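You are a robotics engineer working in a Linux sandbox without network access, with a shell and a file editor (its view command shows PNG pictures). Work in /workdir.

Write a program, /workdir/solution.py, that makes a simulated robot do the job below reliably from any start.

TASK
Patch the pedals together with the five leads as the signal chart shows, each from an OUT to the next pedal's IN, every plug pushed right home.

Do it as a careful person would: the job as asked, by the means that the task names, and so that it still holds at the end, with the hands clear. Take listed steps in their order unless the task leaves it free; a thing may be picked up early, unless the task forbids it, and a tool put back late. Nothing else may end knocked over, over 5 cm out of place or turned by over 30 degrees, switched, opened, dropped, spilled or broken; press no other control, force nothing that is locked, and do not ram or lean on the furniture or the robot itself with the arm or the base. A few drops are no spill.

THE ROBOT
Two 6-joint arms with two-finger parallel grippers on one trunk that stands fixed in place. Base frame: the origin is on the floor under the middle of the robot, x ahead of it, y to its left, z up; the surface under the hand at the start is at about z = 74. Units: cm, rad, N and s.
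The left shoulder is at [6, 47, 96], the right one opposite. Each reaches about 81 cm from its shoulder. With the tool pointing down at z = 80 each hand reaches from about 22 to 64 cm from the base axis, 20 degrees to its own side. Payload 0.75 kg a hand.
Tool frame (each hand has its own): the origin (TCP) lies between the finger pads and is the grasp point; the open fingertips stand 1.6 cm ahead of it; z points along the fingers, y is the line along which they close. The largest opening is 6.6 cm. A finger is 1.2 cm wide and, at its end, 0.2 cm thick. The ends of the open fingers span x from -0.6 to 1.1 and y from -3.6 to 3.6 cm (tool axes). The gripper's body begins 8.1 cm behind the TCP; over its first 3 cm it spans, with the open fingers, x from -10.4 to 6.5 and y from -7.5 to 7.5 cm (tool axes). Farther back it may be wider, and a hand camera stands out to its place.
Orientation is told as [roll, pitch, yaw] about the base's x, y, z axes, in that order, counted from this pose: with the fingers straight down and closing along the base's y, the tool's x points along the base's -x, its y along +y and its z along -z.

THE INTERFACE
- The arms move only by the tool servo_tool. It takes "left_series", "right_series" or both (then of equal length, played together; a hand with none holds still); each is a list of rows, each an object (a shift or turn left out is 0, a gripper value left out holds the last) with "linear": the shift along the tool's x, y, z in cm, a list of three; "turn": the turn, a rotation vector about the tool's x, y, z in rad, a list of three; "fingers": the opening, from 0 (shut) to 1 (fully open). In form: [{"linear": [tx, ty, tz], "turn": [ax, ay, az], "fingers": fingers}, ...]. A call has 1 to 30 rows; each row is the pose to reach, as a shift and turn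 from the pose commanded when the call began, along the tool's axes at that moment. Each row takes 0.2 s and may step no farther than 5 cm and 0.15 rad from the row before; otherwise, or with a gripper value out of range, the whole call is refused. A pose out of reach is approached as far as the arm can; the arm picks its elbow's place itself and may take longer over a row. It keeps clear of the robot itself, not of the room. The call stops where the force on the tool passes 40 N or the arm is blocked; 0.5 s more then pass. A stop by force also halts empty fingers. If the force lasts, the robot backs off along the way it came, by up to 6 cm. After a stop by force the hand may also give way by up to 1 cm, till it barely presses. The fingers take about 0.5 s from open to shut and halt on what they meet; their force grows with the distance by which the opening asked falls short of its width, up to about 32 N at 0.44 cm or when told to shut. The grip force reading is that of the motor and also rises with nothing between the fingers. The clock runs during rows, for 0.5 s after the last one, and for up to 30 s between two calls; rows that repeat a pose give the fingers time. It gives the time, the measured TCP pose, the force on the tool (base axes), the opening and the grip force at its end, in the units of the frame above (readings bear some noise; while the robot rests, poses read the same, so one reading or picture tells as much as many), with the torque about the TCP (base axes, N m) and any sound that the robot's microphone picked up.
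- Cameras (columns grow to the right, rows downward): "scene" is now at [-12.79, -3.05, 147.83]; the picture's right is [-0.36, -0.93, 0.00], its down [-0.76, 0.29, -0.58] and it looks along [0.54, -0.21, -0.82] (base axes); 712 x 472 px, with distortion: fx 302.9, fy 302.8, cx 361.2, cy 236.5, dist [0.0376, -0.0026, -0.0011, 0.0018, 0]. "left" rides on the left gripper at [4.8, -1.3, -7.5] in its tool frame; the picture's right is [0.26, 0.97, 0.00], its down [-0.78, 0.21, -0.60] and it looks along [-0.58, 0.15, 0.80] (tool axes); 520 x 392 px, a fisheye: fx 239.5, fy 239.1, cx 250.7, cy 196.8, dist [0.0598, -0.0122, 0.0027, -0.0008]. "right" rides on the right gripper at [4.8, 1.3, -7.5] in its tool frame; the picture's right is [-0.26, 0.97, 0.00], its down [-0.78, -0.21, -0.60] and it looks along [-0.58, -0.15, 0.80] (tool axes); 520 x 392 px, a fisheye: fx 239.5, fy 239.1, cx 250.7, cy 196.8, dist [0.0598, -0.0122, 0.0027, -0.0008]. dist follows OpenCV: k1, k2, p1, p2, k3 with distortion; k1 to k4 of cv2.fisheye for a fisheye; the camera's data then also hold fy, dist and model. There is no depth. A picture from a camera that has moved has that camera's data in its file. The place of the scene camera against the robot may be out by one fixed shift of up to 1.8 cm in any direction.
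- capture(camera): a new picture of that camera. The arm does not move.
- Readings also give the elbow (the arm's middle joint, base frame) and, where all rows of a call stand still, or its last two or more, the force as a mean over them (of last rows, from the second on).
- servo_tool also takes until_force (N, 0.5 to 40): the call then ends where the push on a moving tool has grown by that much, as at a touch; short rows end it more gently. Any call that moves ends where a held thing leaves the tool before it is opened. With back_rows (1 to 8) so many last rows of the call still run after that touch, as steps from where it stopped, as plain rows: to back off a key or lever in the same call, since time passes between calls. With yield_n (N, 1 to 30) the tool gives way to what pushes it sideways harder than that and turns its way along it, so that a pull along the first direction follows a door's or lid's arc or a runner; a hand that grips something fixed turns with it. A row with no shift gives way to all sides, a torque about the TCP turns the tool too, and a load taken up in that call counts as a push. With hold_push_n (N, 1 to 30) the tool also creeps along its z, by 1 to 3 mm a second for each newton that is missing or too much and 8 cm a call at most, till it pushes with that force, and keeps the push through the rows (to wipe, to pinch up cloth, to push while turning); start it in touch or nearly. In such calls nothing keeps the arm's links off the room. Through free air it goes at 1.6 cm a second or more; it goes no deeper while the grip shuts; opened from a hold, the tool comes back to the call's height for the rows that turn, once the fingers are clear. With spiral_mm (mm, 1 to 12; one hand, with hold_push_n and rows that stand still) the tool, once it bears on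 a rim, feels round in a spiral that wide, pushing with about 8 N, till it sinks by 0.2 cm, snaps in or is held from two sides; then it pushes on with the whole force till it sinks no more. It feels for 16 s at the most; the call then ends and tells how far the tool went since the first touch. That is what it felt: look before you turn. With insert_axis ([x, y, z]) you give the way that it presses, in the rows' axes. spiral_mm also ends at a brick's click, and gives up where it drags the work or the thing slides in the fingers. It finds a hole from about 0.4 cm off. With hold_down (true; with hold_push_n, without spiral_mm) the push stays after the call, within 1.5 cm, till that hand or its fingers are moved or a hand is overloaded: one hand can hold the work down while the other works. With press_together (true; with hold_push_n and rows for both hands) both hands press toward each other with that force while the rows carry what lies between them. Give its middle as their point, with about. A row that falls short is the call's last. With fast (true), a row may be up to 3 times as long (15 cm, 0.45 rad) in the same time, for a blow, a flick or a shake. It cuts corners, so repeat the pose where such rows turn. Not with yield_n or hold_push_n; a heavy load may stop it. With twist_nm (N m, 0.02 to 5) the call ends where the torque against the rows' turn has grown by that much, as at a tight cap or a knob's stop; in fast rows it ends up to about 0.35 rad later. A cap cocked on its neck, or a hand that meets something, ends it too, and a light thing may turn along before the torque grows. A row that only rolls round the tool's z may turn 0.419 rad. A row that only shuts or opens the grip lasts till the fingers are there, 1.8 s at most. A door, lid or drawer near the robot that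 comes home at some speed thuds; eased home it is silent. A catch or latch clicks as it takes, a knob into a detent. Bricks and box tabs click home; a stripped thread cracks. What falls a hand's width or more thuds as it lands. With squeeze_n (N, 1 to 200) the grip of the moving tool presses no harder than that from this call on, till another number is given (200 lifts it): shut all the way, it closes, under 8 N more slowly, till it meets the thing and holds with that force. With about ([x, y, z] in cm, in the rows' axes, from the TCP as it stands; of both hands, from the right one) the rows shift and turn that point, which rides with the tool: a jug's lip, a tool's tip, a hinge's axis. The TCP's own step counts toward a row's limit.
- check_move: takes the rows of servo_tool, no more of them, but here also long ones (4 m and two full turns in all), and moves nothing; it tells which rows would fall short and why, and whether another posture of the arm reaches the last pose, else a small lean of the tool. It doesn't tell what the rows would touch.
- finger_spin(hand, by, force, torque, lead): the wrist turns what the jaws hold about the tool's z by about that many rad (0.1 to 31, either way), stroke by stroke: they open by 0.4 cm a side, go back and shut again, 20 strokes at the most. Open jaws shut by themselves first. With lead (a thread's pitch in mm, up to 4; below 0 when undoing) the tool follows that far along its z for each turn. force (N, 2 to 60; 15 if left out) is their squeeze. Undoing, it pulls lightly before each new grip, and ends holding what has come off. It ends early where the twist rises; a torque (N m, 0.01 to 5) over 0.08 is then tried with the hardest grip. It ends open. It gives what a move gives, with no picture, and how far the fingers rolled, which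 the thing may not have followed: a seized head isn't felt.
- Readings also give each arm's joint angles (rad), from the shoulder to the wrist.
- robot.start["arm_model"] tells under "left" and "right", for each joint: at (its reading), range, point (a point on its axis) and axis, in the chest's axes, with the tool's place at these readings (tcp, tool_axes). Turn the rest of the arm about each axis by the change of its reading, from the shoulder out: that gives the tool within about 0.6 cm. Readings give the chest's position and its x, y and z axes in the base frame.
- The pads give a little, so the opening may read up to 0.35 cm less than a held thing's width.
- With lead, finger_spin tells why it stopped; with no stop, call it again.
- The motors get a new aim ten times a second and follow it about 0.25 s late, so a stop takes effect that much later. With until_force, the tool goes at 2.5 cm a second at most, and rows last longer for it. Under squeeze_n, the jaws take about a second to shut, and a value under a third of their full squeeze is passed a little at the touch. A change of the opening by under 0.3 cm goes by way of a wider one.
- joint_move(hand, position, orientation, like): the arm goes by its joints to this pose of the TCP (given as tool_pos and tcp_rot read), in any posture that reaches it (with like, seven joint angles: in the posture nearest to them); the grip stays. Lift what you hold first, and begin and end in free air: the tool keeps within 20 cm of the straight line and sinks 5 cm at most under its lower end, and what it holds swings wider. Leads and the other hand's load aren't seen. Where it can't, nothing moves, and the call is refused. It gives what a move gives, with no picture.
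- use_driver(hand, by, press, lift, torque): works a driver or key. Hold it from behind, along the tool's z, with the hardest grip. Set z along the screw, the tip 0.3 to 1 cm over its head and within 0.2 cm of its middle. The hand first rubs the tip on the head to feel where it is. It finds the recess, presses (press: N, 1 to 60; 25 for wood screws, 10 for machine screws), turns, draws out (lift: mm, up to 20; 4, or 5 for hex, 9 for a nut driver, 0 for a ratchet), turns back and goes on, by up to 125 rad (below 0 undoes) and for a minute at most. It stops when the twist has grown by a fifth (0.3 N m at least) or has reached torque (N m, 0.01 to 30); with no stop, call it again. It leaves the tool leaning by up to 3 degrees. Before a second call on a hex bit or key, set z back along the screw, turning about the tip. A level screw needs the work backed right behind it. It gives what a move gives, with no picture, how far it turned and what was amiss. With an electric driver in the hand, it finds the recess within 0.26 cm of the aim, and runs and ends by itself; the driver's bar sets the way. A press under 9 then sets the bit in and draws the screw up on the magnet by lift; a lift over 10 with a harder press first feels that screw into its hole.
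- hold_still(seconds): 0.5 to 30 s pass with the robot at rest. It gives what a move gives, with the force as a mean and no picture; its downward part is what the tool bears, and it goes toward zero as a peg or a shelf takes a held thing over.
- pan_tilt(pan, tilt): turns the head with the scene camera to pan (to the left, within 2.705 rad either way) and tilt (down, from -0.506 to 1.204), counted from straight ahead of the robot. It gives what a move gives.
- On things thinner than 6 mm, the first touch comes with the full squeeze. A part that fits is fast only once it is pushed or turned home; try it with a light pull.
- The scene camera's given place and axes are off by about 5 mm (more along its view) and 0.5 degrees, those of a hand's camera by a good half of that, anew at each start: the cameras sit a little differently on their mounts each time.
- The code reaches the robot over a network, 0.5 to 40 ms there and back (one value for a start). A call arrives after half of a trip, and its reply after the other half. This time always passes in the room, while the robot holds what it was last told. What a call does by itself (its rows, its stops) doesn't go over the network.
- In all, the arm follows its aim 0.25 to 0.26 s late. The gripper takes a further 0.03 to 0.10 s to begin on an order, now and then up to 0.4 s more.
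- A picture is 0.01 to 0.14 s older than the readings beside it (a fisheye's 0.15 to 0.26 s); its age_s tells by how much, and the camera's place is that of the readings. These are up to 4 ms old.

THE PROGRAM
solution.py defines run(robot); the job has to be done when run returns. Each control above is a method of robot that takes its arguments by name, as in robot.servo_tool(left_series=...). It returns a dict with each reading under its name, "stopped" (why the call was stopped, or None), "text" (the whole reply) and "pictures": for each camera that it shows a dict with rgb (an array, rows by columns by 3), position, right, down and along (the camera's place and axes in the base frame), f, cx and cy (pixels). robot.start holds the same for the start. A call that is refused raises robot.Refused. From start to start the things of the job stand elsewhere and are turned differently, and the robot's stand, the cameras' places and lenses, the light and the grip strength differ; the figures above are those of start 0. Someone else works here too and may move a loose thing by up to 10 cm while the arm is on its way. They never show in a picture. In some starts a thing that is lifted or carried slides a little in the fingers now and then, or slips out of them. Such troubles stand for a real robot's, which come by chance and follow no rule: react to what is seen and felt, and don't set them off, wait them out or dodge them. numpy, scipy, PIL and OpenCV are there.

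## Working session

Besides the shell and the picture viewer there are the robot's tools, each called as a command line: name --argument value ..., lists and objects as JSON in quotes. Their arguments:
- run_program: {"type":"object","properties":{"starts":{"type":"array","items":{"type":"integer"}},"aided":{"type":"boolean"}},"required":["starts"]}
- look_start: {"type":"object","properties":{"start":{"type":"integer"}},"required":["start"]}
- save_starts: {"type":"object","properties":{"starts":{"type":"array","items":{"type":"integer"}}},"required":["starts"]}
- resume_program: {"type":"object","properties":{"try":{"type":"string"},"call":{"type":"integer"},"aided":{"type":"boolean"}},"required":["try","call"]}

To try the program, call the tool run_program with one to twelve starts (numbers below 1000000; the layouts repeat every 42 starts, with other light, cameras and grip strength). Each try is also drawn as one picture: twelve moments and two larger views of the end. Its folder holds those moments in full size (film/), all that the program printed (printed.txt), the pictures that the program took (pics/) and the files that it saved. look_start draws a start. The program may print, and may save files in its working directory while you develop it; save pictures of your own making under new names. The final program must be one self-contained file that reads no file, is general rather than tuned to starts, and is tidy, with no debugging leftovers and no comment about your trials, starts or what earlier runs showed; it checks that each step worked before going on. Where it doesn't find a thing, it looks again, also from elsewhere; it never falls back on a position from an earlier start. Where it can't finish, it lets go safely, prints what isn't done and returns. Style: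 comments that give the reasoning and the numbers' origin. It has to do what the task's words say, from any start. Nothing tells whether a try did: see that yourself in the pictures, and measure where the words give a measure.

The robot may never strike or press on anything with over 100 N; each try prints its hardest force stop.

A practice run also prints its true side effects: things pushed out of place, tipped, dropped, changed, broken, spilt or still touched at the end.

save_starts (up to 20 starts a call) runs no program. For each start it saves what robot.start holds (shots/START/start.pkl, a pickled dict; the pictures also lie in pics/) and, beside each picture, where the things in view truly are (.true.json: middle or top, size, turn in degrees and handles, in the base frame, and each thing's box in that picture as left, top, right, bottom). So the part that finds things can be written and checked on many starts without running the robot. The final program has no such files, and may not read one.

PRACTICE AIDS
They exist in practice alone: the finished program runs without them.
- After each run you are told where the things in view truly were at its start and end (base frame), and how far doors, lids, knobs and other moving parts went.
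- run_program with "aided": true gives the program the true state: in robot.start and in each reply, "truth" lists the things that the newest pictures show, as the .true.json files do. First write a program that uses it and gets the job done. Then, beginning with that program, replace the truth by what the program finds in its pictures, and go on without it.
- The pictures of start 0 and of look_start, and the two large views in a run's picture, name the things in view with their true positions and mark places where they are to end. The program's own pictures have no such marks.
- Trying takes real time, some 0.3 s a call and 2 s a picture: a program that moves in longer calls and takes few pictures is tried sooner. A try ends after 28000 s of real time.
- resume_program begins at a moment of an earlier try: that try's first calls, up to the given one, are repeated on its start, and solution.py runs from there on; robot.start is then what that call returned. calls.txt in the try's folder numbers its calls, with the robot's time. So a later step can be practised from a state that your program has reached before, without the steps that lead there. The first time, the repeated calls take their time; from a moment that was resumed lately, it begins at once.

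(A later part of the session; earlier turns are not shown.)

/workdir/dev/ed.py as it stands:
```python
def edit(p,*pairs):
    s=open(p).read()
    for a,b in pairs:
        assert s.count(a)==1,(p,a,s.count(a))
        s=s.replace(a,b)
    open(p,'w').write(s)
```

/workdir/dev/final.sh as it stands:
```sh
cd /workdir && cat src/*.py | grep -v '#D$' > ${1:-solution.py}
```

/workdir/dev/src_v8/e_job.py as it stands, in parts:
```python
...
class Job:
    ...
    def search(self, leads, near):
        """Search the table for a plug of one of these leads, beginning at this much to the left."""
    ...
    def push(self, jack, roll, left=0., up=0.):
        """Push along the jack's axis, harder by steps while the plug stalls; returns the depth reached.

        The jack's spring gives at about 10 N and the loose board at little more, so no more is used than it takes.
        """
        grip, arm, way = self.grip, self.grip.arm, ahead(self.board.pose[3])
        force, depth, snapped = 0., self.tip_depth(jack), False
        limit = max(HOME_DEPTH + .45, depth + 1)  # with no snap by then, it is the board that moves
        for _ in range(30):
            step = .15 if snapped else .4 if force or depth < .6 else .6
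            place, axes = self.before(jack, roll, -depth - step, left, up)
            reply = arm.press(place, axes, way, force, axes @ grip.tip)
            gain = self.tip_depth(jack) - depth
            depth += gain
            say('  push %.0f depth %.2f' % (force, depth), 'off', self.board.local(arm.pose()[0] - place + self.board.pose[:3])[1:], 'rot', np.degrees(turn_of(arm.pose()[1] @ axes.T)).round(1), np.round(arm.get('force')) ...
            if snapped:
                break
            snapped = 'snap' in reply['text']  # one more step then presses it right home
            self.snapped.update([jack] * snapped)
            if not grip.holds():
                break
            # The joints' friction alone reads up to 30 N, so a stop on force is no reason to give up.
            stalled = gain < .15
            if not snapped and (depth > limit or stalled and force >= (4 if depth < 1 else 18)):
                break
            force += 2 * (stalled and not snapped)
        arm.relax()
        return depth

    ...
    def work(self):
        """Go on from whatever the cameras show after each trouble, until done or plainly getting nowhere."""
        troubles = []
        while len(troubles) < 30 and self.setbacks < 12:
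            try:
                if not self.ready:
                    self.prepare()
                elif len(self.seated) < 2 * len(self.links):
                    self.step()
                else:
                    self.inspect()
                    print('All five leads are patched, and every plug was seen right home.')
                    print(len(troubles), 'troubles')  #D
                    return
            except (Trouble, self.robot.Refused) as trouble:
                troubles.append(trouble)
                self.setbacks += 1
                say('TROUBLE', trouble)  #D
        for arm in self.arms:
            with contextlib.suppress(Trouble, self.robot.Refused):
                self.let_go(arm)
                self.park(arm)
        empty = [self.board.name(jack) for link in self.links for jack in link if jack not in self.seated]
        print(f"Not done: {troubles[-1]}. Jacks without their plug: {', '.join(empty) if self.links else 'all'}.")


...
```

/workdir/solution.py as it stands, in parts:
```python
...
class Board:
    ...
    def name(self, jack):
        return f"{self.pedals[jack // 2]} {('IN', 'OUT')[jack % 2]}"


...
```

```bash
cd /workdir && cat src/b_vision.py | sed -n 300,570p
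```

```text
    points = np.dstack([along, aside, 0 * along])
    seen = view.sample(laid(pose, points.reshape(-1, 3)).reshape(points.shape))
    ground = np.median(seen[(np.abs(aside) > .8) & (seen[..., 3] > 0), :3], 0)
    busy = np.max([paint_map(seen, paint, ground) for paint in LEADS.values()], 0) * seen[..., 3] > .5
    choices = []
    for place, opening in grid((GRIP + .3, GRIP, GRIP - .4, GRIP - .8, GRIP - 1.2), (2.5, 2, 1.6)):
        under = (np.abs(along - place) < .9) & (np.abs(aside) > .85) & (np.abs(aside) < opening / 2 + .5)
        area = .01 * np.sum(busy & under)
        choices.append((area + .05 * abs(place - GRIP) - .06 * opening + .2 * failed.count(place), place, opening))
    return min(choices)[1:]


# ---------------------------------------------------------------- the board and the chart

class Board:
    """The row of pedals. Its pose is that of the middle of the line of jacks, facing into them.

    Jack 2k is the IN and jack 2k + 1 the OUT of the k-th pedal from the left.
    """

    def __init__(self, pose, pedals):
        self.pose, self.pedals = np.array(pose, float), pedals

    @staticmethod
    def offset(jack):
        return (2.5 - jack // 2) * PEDAL_PITCH + JACK_SIDE * (1 - 2 * (jack % 2))

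    def jack(self, jack):
        return self.pose[:3] + self.offset(jack) * leftward(self.pose[3])

    def local(self, points):
        """Points as (past the jacks, to the left, above them)."""
        return (points - self.pose[:3]) @ np.array([ahead(self.pose[3]), leftward(self.pose[3]), UP]).T

    def covers(self, point):
        depth, left, _ = self.local(point)
        return -1 < depth < BOARD_DEPTH and abs(left) < BOARD_LENGTH / 2

    def corners(self, margin=0.):
        half = BOARD_LENGTH / 2 + margin
        box = grid((-margin, BOARD_DEPTH + margin), (-half, half), (-JACK_HEIGHT, PEDAL_TOP + .1))
        return laid(self.pose, box)[0]

    def plug(self, jack, depth=HOME_DEPTH, left=0., up=0.):
        """The pose of a plug whose tip is this deep in a jack, and so much to its left and above it."""
        return np.r_[laid(self.pose, np.array([[depth - TIP, self.offset(jack) + left, up]]))[0, 0], self.pose[3]]

    def name(self, jack):
        return f"{self.pedals[jack // 2]} {('IN', 'OUT')[jack % 2]}"


def match_board(view, board):
    """The board near a rough pose, as the head camera sees its pedals' faces and tops: (board, score)."""
    points, paints = [], []
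    # Up the face and back along the top. A pedal is 6.8 wide and ends 0.9 under its jacks; the rest is black.
    profile = [(.2, b, b > -.9) for b in span(-2.1, 2.7, .6)] + [(a, PEDAL_TOP, True) for a in span(1, 10, 1.5)]
    for (depth, height, painted), aside in itertools.product(profile, span(-27.6, 27.6, .4)):
        pedal = int(np.clip(3 - aside / PEDAL_PITCH, 0, 5))
        inside = abs(aside - (2.5 - pedal) * PEDAL_PITCH) < 3.4
        points.append((depth, aside, height))
        paints.append(PEDALS[board.pedals[pedal]] if painted and inside else RUBBER)
    points, template = np.array(points), tint(paints)
    shifts = span(-3, 3, 1.5)
    pose, score = climb(lambda poses: likeness(view.sample(laid(poses, points)), template),
                        board.pose + grid(shifts, shifts, [0], span(-.09, .09, .06)), (.5, .5, .8, .016), 4)
    return Board(pose, board.pedals), score


def follow_board(view, board, first_view, first_board, reach):
    """Where the pedals' tops have got to since the first picture: (board, score). No lead hides them."""
    points = grid(span(-.2, BOARD_DEPTH, .6), span(-BOARD_LENGTH / 2, BOARD_LENGTH / 2, .6), [PEDAL_TOP])
    template = first_view.sample(laid(first_board.pose, points))[0, :, :3]
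    shifts = span(-reach, reach, 1.5)
    pose, score = climb(lambda poses: likeness(view.sample(laid(poses, points)), template),
                        board.pose + grid(shifts, shifts, [0], span(-reach, reach, 2) * .03), (.5, .5, 0, .016), 5)
    return Board(pose, board.pedals), score


def find_board(view):
    """Search the table for six painted tops in a row, and tell the pedals by their paint: (board, score)."""
    step, best = PEDAL_PITCH / 20, (-np.inf,)
    pitch = round(PEDAL_PITCH / step)
    along, aside = np.meshgrid(span(-22, 22, step), np.arange(130, -131, -1) * step, indexing='ij')
    for heading in span(-.4, .4, .05):
        origin = np.array([52, 0, TABLE_Z + JACK_HEIGHT, heading])  # the search spans all that the arms reach
        points = np.dstack([along, aside, np.full(along.shape, PEDAL_TOP)])
        seen = view.sample(laid(origin, points.reshape(-1, 3)).reshape(points.shape))
        ground = np.median(seen[:along.shape[0] // 3, 60:-60, :3], (0, 1))
        fits = []
        for paint in PEDALS.values():
            painted = paint_map(seen, paint, ground) * seen[..., 3]
            top = cv2.blur(painted, (13, 28))  # a pedal's size in steps; its neighbours have other paints
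            fits.append(top - np.maximum(np.roll(top, pitch, 1), np.roll(top, -pitch, 1)) * .7)
        slots = np.stack([np.array(fits)[..., k * pitch:along.shape[1] - (5 - k) * pitch] for k in range(6)])
        total = slots.max(1).sum(0) + slots.max(0).sum(0)
        row, column = np.unravel_index(total.argmax(), total.shape)
        if total[row, column] > best[0]:
            middle = laid(origin, np.array([[along[row, 0] - 4, aside[0, column] - 2.5 * PEDAL_PITCH, 0]]))
            best = total[row, column], np.r_[middle[0, 0], heading], slots[..., row, column]
    order = linear_sum_assignment(-best[2])[1]
    return match_board(view, Board(best[1], [list(PEDALS)[k] for k in order]))


def read_chart(view, board):
    """The pedals in the chart's order, or None if it can't be made out.

    The chart stands behind the board. It has two rows of three boxes, to be read like text, each in
    its pedal's paint; the white pedal's box is bare paper, so it is the one left over.
    """
    view.hide(board.corners(.5))
    step = .4
    height, aside = np.meshgrid(span(30, -8, step), span(38, -38, step), indexing='ij')
    points = np.dstack([np.full(height.shape, CHART_DEPTH), aside, height])
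    seen = view.sample(laid(board.pose, points.reshape(-1, 3)).reshape(points.shape))
    ground = tint(PEDALS['TUNER'])
    paper = (np.linalg.norm(seen[..., :2] - ground[:2], axis=-1) < .2) * seen[..., 3]
    boxes = {}
    for name, paint in PEDALS.items():
        wanted = (tint(paint) - ground)[:2]
        if not wanted.any():
            continue
        along = (seen[..., :2] - ground[:2]) @ wanted / (wanted @ wanted)
        off = np.linalg.norm(seen[..., :2] - ground[:2] - along[..., None] * wanted, axis=-1)
        painted = np.clip(2 * along - 5 * off / np.linalg.norm(wanted), 0, 1) * seen[..., 3]
        # A box is about 11 by 8 and has paper around it, unlike a bench top of the same paint.
        fit = cv2.blur(painted, (25, 17)) - 1.5 * cv2.blur(painted, (55, 41))
        fit *= cv2.blur(paper.astype(np.float32), (55, 41)) > .25
        peak = np.unravel_index(fit.argmax(), fit.shape)
        if fit[peak] < .15:
            return None
        boxes[name] = np.array([-height[peak], -aside[peak]])
    places = np.array(list(boxes.values()))
    size = np.ptp(places, axis=0)
    places = (places - places.min(0)) / np.maximum(size, 1) * (1, 2)
    slots = (np.rint(places) @ (3, 1)).astype(int).tolist()
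    if len(set(slots)) < 5 or np.abs(places - np.rint(places)).max() > .35 or size[0] < 6:
        return None
    bare = next(name for name in PEDALS if name not in boxes)
    return [dict(zip(slots, boxes)).get(slot, bare) for slot in range(6)]


def face_template(eye, board, pedal, low, high, step):
    """Points between two corners (left, up) of a pedal's face, from its middle, and their tints."""
    name = board.pedals[pedal]
    eye = board.local(eye) - (0, (2.5 - pedal) * PEDAL_PITCH, 0)
    aside, height = np.meshgrid(cells(low[0], high[0], step), cells(low[1], high[1], step))

    def deeper(depth):
        return aside + (eye[1] - aside) * depth / eye[0], height + (eye[2] - height) * depth / eye[0]

    # The samples lie in the plane of the rings, which stand 0.2 proud of the face.
    a, b = deeper(.2)
    paint = np.float32(PEDALS[name])
    ink = np.float32(RUBBER if name in ('TUNER', 'DRIVE') else PEDALS['TUNER'])
    # The name is drawn as a mere band of ink, the labels over the jacks as letters.
    cover = .35 * (np.abs(a) < .32 * len(name)) * (np.abs(b - 2.2) < .37)
    for label, middle, half in (('IN', JACK_SIDE, .43), ('OUT', -JACK_SIDE, .92)):
        letters = cv2.putText(np.zeros((60, 140), np.uint8), label, (10, 50), cv2.FONT_HERSHEY_SIMPLEX, 1.5, 255, 7)
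        left, top, width, tall = cv2.boundingRect(letters)
        where = np.dstack([left + width * (middle + half - a) / (2 * half), top + tall * (1.63 - b) / .63])
        cover = cover + cv2.remap(letters, where.astype(np.float32), None, cv2.INTER_LINEAR) / 255
    drawn = (paint + cover[..., None] * (ink - paint)).astype(np.float32)
    drawn[(np.abs(a) > 3.35) | (b < -.9)] = HOLE
    for depth in (.2, .1, 0):
        a, b = deeper(depth)
        drawn[np.hypot(np.abs(a) - JACK_SIDE, b) < .7] = RING
    drawn[np.hypot(np.abs(aside) - JACK_SIDE, height) < .32] = HOLE
    points = np.dstack([0 * aside, aside + (2.5 - pedal) * PEDAL_PITCH, height])
    return thinned(points), as_seen(drawn, 3 * np.linalg.norm(eye) / 240 / step)


def match_face(view, board, pedal, low, high, step, start, reach):
    """The shift (left, up) at which a part of a pedal's face fits best: (shift, score)."""
    points, template = face_template(view.eye, board, pedal, low, high, step)

    def score(shifts):
        return likeness(view.sample(laid(board.pose, points + np.c_[0 * shifts[:, 0], shifts][:, None])), template)

    shifts = span(-reach, reach, 1.7 * step)
    return climb(score, start + grid(shifts, shifts), (step, step), 4)


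def find_jacks(view, board, reach, filled=()):
    """The jacks in a hand's picture, within reach of where they should be: {jack: pixel}.

    A free jack is told by its ring, a filled one less exactly by the whole face of its pedal.
    """
    found = {}
    for pedal in range(6):
        sight = (board.jack(2 * pedal) + board.jack(2 * pedal + 1)) / 2 - view.eye
        distance = np.linalg.norm(sight)
        # A ring is too small or too slanted beyond 32 cm, or 60 degrees off its own axis or the camera's.
        if min(sight @ ahead(board.pose[3]), sight @ view.axes[:, 2]) < .5 * distance or distance > 32:
            continue
        shift, score = match_face(view, board, pedal, (-3.9, -1.6), (3.9, 2.8), .25, np.zeros(2), reach)
        if np.abs(shift).max() > reach + .6:
            continue
        for jack, middle in ((2 * pedal, JACK_SIDE), (2 * pedal + 1, -JACK_SIDE)):
            if jack in filled and score > .6:
                found[jack] = view.project(board.jack(jack) + shift @ (leftward(board.pose[3]), UP))
            elif jack not in filled and score > .45:
                fine, fit = match_face(view, board, pedal, (middle - 1.3, -1.1), (middle + 1.3, 1.8), .1, shift, .35)
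                ring = board.jack(jack) + fine @ (leftward(board.pose[3]), UP)
                around = ring + grid((-.4, .4), (-.4, .4), (-.4, .4))
                if fit > .6 and view.sample(around[None])[..., 3].mean() > .7:
                    found[jack] = view.project(ring)
    return found


def fit_board(view, board, rings, doubts):
    """The board, slid on the table so that its jacks fall on the rings that were found: (board, those jacks).

    Print and glare can pass for a ring, so one is left out where it disagrees with the rest, or with the
    board's last pose, by some 5 to 10 pixels: the more doubt there is about it, the more readily.
    """
    def moved(change):
        return Board(board.pose + (change[0], change[1], 0, change[2]), board.pedals)

    def misses(change, jacks):
        seen = [(view.project(moved(change).jack(jack)) - rings[jack]) / doubts[jack] for jack in jacks]
        return np.r_[np.ravel(seen), change / (2, 2, .02)]

    def fit(jacks):
        result = least_squares(misses, np.zeros(3), loss='soft_l1', args=(jacks,))
        unlikely = np.r_[result.fun[:-3], result.x / (1, 1, .012)]  # the head camera has placed it this well
        return unlikely @ unlikely + sum(36 / doubts[jack] for jack in set(rings) - jacks), moved(result.x), jacks

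    def agreeing(seed):
        near = fit({seed})[1]
        return frozenset(jack for jack in rings if np.linalg.norm(view.project(near.jack(jack)) - rings[jack]) < 8)

    return min(map(fit, {frozenset(), frozenset(rings), *map(agreeing, rings)}), key=lambda result: result[0])[1:]


# ---------------------------------------------------------------- the fingers

# Cuts through a finger as its camera sees it, in tool axes: z, from x to x, and from y to y beyond the pad.
FINGER = ((1.7, -.15, .75, 0, .17), (-2.5, -1.55, 1.5, .43, 2.35), (-4.3, -2.2, 2.65, .68, 2.5),
          (-7.9, -2.95, 1.65, .78, 2.8))


def finger_pieces(opening, side):
    cuts = [[(x, side * (opening / 2 + y), z) for x in (front, back) for y in (inner, outer)]
            for z, front, back, inner, outer in FINGER]
    return [np.array(lower + upper) for lower, upper in zip(cuts, cuts[1:])]


def camera_shift(views, openings):
    """How far a hand's camera truly sits from its given place, or None if the fingertips don't show.

    The two views, in tool axes, differ only in the opening, so their difference shows four fingertips.
    """
    change = cv2.GaussianBlur(views[0].image - views[1].image, None, .8)
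    change = np.tanh(np.linalg.norm(change, axis=-1) / .15)
    view, tips, seen = views[0], [], []
    for opening, side in itertools.product(openings, (1, -1)):
        tips.append((FINGER[0][2], side * opening / 2, FINGER[0][0]))
        pixel = view.project(np.array(tips[-1]))
        u, v = np.rint(pixel).astype(int)
        wedge = cv2.GaussianBlur(np.float32(view.silhouette(finger_pieces(opening, side)[0])), None, 1)
        # Up to 30 pixels either way, to a quarter of a pixel.
        fit = cv2.matchTemplate(change[v - 42:v + 52, u - 52:u + 52], wedge[v - 12:v + 22, u - 22:u + 22],
                                cv2.TM_CCOEFF_NORMED)
        seen.append(pixel + cv2.minMaxLoc(cv2.resize(fit, None, fx=4, fy=4, interpolation=cv2.INTER_CUBIC))[3]
                    / np.array(4) - 30.375)
    result = least_squares(lambda shift: (view.project(np.array(tips) - shift) - seen).ravel(), np.zeros(3))
    say('fingers', result.x, result.fun.round(1))  #D
    return result.x if np.abs(result.fun).max() < 3.5 else None
```

```bash
cd /workdir && python3 - <<'E'
exec(open('dev/ed.py').read())
edit('src/e_job.py',
('''        empty = [self.board.name(jack) for link in self.links for jack in link if jack not in self.seated]
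        print(f"Not done: {troubles[-1]}. Jacks without their plug: {', '.join(empty) if self.links else 'all'}.")
''','''        empty = ', '.join(self.board.name(jack) for link in self.links for jack in link if jack not in self.seated)
        print(f"Not done: {troubles[-1]}. Jacks without their plug: {empty or ('none' if self.links else 'all')}.")
'''),
('''            snapped = 'snap' in reply['text']  # one more step then presses it right home
            self.snapped.update([jack] * snapped)
''','''            snapped = 'snap' in reply['text']  # one more step then presses it right home
            if snapped:
                self.snapped.add(jack)
'''))
E
sh dev/final.sh && python3 - <<'E'
import ast,re,builtins
s=open('/workdir/solution.py').read();t=ast.parse(s)
print(len(s.split('\n')),'lines; longest',max(map(len,s.split('\n'))))
print([l for l in s.split('\n') if re.search(r'\bsay\(|\bnote\(|truth|true_miss|caller|#D|open\(|pickle|aided|\btrial|start \d|\bruns?\b.*show',l)])
defined=set(dir(builtins))
for n in ast.walk(t):
    if isinstance(n,(ast.FunctionDef,ast.ClassDef)): defined.add(n.name)
    elif isinstance(n,ast.Name) and isinstance(n.ctx,ast.Store): defined.add(n.id)
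    elif isinstance(n,ast.arg): defined.add(n.arg)
    elif isinstance(n,ast.alias): defined.add((n.asname or n.name).split('.')[0])
    elif isinstance(n,ast.ExceptHandler) and n.name: defined.add(n.name)
print('undefined',{n.id for n in ast.walk(t) if isinstance(n,ast.Name) and n.id not in defined})
for f in ast.walk(t):
    if isinstance(f,ast.FunctionDef):
        st={n.id for n in ast.walk(f) if isinstance(n,ast.Name) and isinstance(n.ctx,ast.Store)}|{a.arg for a in f.args.args}
        ld={n.id for n in ast.walk(f) if isinstance(n,ast.Name) and isinstance(n.ctx,ast.Load)}
        if st-ld-{'_','self'}: print('unused',f.name,st-ld-{'_','self'})
exec(compile(s,'s','exec'),{})
E
sed -n '/    def push/,/    def start_over/p' solution.py; rm -rf dev/src_v8; cp -r src dev/src_v8; md5sum solution.py
```

```text
1761 lines; longest 120
['    # The upper cable runs through the point, and the lower one shows on both sides, at an angle to it.']
undefined set()
    def push(self, jack, roll, left=0., up=0.):
        """Push along the jack's axis, harder by steps while the plug stalls; returns the depth reached.

        The jack's spring gives at about 10 N and the loose board at little more, so no more is used than it takes.
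        """
        grip, arm, way = self.grip, self.grip.arm, ahead(self.board.pose[3])
        force, depth, snapped = 0., self.tip_depth(jack), False
        limit = max(HOME_DEPTH + .45, depth + 1)  # with no snap by then, it is the board that moves
        for _ in range(30):
            step = .15 if snapped else .4 if force or depth < .6 else .6
            place, axes = self.before(jack, roll, -depth - step, left, up)
            reply = arm.press(place, axes, way, force, axes @ grip.tip)
            gain = self.tip_depth(jack) - depth
            depth += gain
            if snapped:
                break
            snapped = 'snap' in reply['text']  # one more step then presses it right home
            if snapped:
                self.snapped.add(jack)
            if not grip.holds():
                break
            # The joints' friction alone reads up to 30 N, so a stop on force is no reason to give up.
            stalled = gain < .15
            if not snapped and (depth > limit or stalled and force >= (4 if depth < 1 else 18)):
                break
            force += 2 * (stalled and not snapped)
        arm.relax()
        return depth

    def pull(self, jack, roll):
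        """Draw the held plug out of its jack, harder by steps while it stalls."""
        grip, way, force, depth = self.grip, -ahead(self.board.pose[3]), 0., self.tip_depth(jack)
        while depth > .5 and force <= 18 and grip.holds():
            place, axes = self.before(jack, roll, .4 - depth)
            grip.arm.press(place, axes, way, force, axes @ grip.tip)
            gain = depth - self.tip_depth(jack)
            depth -= gain
            force = 0. if gain > .6 else force + 2 * (gain < .15)  # past the spring it jumps ahead of the step
        grip.arm.relax()
        if depth > .5 or force > 6:  # by then the plug runs freely, unless it is the board that moves
            raise Trouble(f'the {grip.lead} plug does not come out of {self.board.name(jack)}')
        del self.seated[jack]
        grip.arm.go(*self.before(jack, roll, 1), speed=.4, free=False)

    def insert(self, jack, roll):
        """Take the held plug to its jack, find that from above and close by, and push it in."""
        arm = self.grip.arm
        self.snapped.discard(jack)
        # Lined up, the ring is half behind a finger; it shows between the two from a little aside.
        aside = .8 * (arm.mount[0] + arm.camera_shift)[1]
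        via, inward = self.way_out(self.before(jack, roll, 4, 0, 4.5)[0][2]), -np.sign(self.board.offset(jack))
        expected, places = self.board, [self.board.jack(jack)]
        for gap, left, up in ((4, 0, 4.5), (5, 2.5, 3.5), (8, 6, 4.5)):
            self.carry(*self.before(jack, roll, gap, aside + left * inward, up), via=via, speed=2)
            if self.sight_board(self.look_past(), jack, 2.5):
                # A jack far from where it was expected may be a false match, so it has to show there twice.
                if min(np.linalg.norm(self.board.jack(jack) - place) for place in places) < 1:
                    break
                places.append(self.board.jack(jack))
            self.board, via = expected, []
        else:
            raise Trouble('the jacks are no longer where they were')
        via = [self.before(jack, roll, 4.5, aside, up) for up in (3, 0)]
        # The jack takes a plug that is 0.2 off. The picture tells the height least well, so that is varied first.
        for left, up in ((0, 0), (0, .25), (0, -.25), (.25, 0), (-.25, 0)):
            self.carry(*self.before(jack, roll, 3.5, aside), via=via, speed=1.2)
            # If a hanging cable keeps hiding the ring, its neighbours have to do.
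            if jack not in self.sight_board(self.look_past(), jack, .8) and self.setbacks < 2:
                raise Trouble(f'{self.board.name(jack)} does not show ahead of the {self.grip.lead} plug')
            for gap in (2, 1.1, .5):
                self.carry(*self.before(jack, roll, gap, left, up), speed=.6)
            if self.push(jack, roll, left, up) > 1.2:  # on the rim, the arm and the pads give by less than this
                return
            via = [self.before(jack, roll, 2, left, up), self.before(jack, roll, 4.5, aside)]
        self.carry(*via[-1], via=via[:1], speed=1.2)
        raise Trouble(f'the {self.grip.lead} plug does not find {self.board.name(jack)}')

    def depth_of(self, arm, jack, roll):
        """How deep a plug sits in its jack, as seen from above. A jack that shows empty is noted as such."""
        lead, axes = self.seated[jack], attitude(.3, self.board.pose[3], roll)
        for back, up in ((1.5, 7), (4, 8), (-1, 9)):
            place = grip_place(self.board.plug(jack, HOME_DEPTH - back), axes) + up * UP
            now, now_axes = arm.pose()
            arm.go(place, axes, via=[(now + max(place[2] - 2 - now[2], 0) * UP, now_axes)], speed=2.5)
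            view = self.look(arm)
            if self.sight_board(view, jack, 1.5):
                points, tints = plug_template(view.eye, self.board.plug(jack), lead, .1)
                outside = points[:, 0] < .1
                change, score = match_bent(view, self.board.plug(jack), [(points[outside], tints[outside])],
                                           grid(span(-2.6, .4, .2), [0], [0], [0]), (.1, .05, .02, 0))
                if self.convincing(score, .5) and abs(change[1]) < .5:
                    return HOME_DEPTH + change[0]
                if jack in find_jacks(view, self.board, .5):
                    del self.seated[jack]
                    break
        raise Trouble(f'the {lead} plug is not to be seen in {self.board.name(jack)}')

    def grip_seated(self, arm, jack, depth, pitch, roll):
        """Grip a plug in its jack, a little farther back than usual since its depth is only seen, not felt."""
        pose = self.board.plug(jack, depth)
        axes = attitude(pitch, pose[3], roll)
        place = grip_place(pose, axes, along=GRIP - .5)
        arm.go(place, axes, via=[(place + 5 * UP, axes)], speed=1.2, opening=2.5)
        self.take_hold(arm, self.seated[jack], pose, pitch)

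    def make_sure(self, jack):
        """See that a plug sits right home; if it stands out or has not snapped, grip it there and push again."""
        _, arm, pitch, roll = self.choose((self.lean_at_jack, jack))
        self.make_way_for(arm)
        lead, pushes = self.seated[jack], 0
        for _ in range(5):
            depth, snapped = self.depth_of(arm, jack, roll), jack in self.snapped
            # The picture tells the depth to 0.1. Without the snap it has to leave no doubt, even after another push.
            if snapped and depth > HOME_DEPTH - .15 or pushes and depth > HOME_DEPTH:
                return
            # A grip that misses is tried again after a new look.
            with contextlib.suppress(Trouble), self.handling(arm, jack):
                self.grip_seated(arm, jack, depth, pitch, roll)
                if snapped or pushes < 2:
                    self.push(jack, roll)
                    pushes += 1
                else:  # a cable may be caught on its shaft, and is shed when the plug is taken up afresh
                    self.pull(jack, roll)
                    self.lay_down(jack)
            if jack not in self.seated:
                break
        raise Trouble(f'the {lead} plug does not go home in {self.board.name(jack)}')

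    def plug_in(self, lead, pose, jack, hoist_to=0):
        """Put a loose plug into a jack. One that is awkward to reach is only moved to a better place."""
        cost, arm, pitch, first_roll, roll = self.choose((self.lean_at_plug, pose), (self.lean_at_jack, jack))
        easier = self.choose((self.lean_at_plug, pose)) if cost > 7 else None
        moving = easier is not None and easier[0] + self.choose((self.lean_at_jack, jack))[0] < cost - 5
        if moving:
            _, arm, pitch, first_roll = easier
        with self.handling(arm, jack):
            if not self.pick(arm, lead, pose, pitch, first_roll) or moving:
                raise Trouble(f'the {lead} plug lay awkwardly')
            if hoist_to:
                self.hoist(jack, hoist_to)
            self.insert(jack, roll)
        self.seated[jack] = lead
        self.make_sure(jack)
        self.setbacks = 0

    def start_over(self, jack, other):
5488444664861bf1fff2071c7725b5fc  solution.py
```

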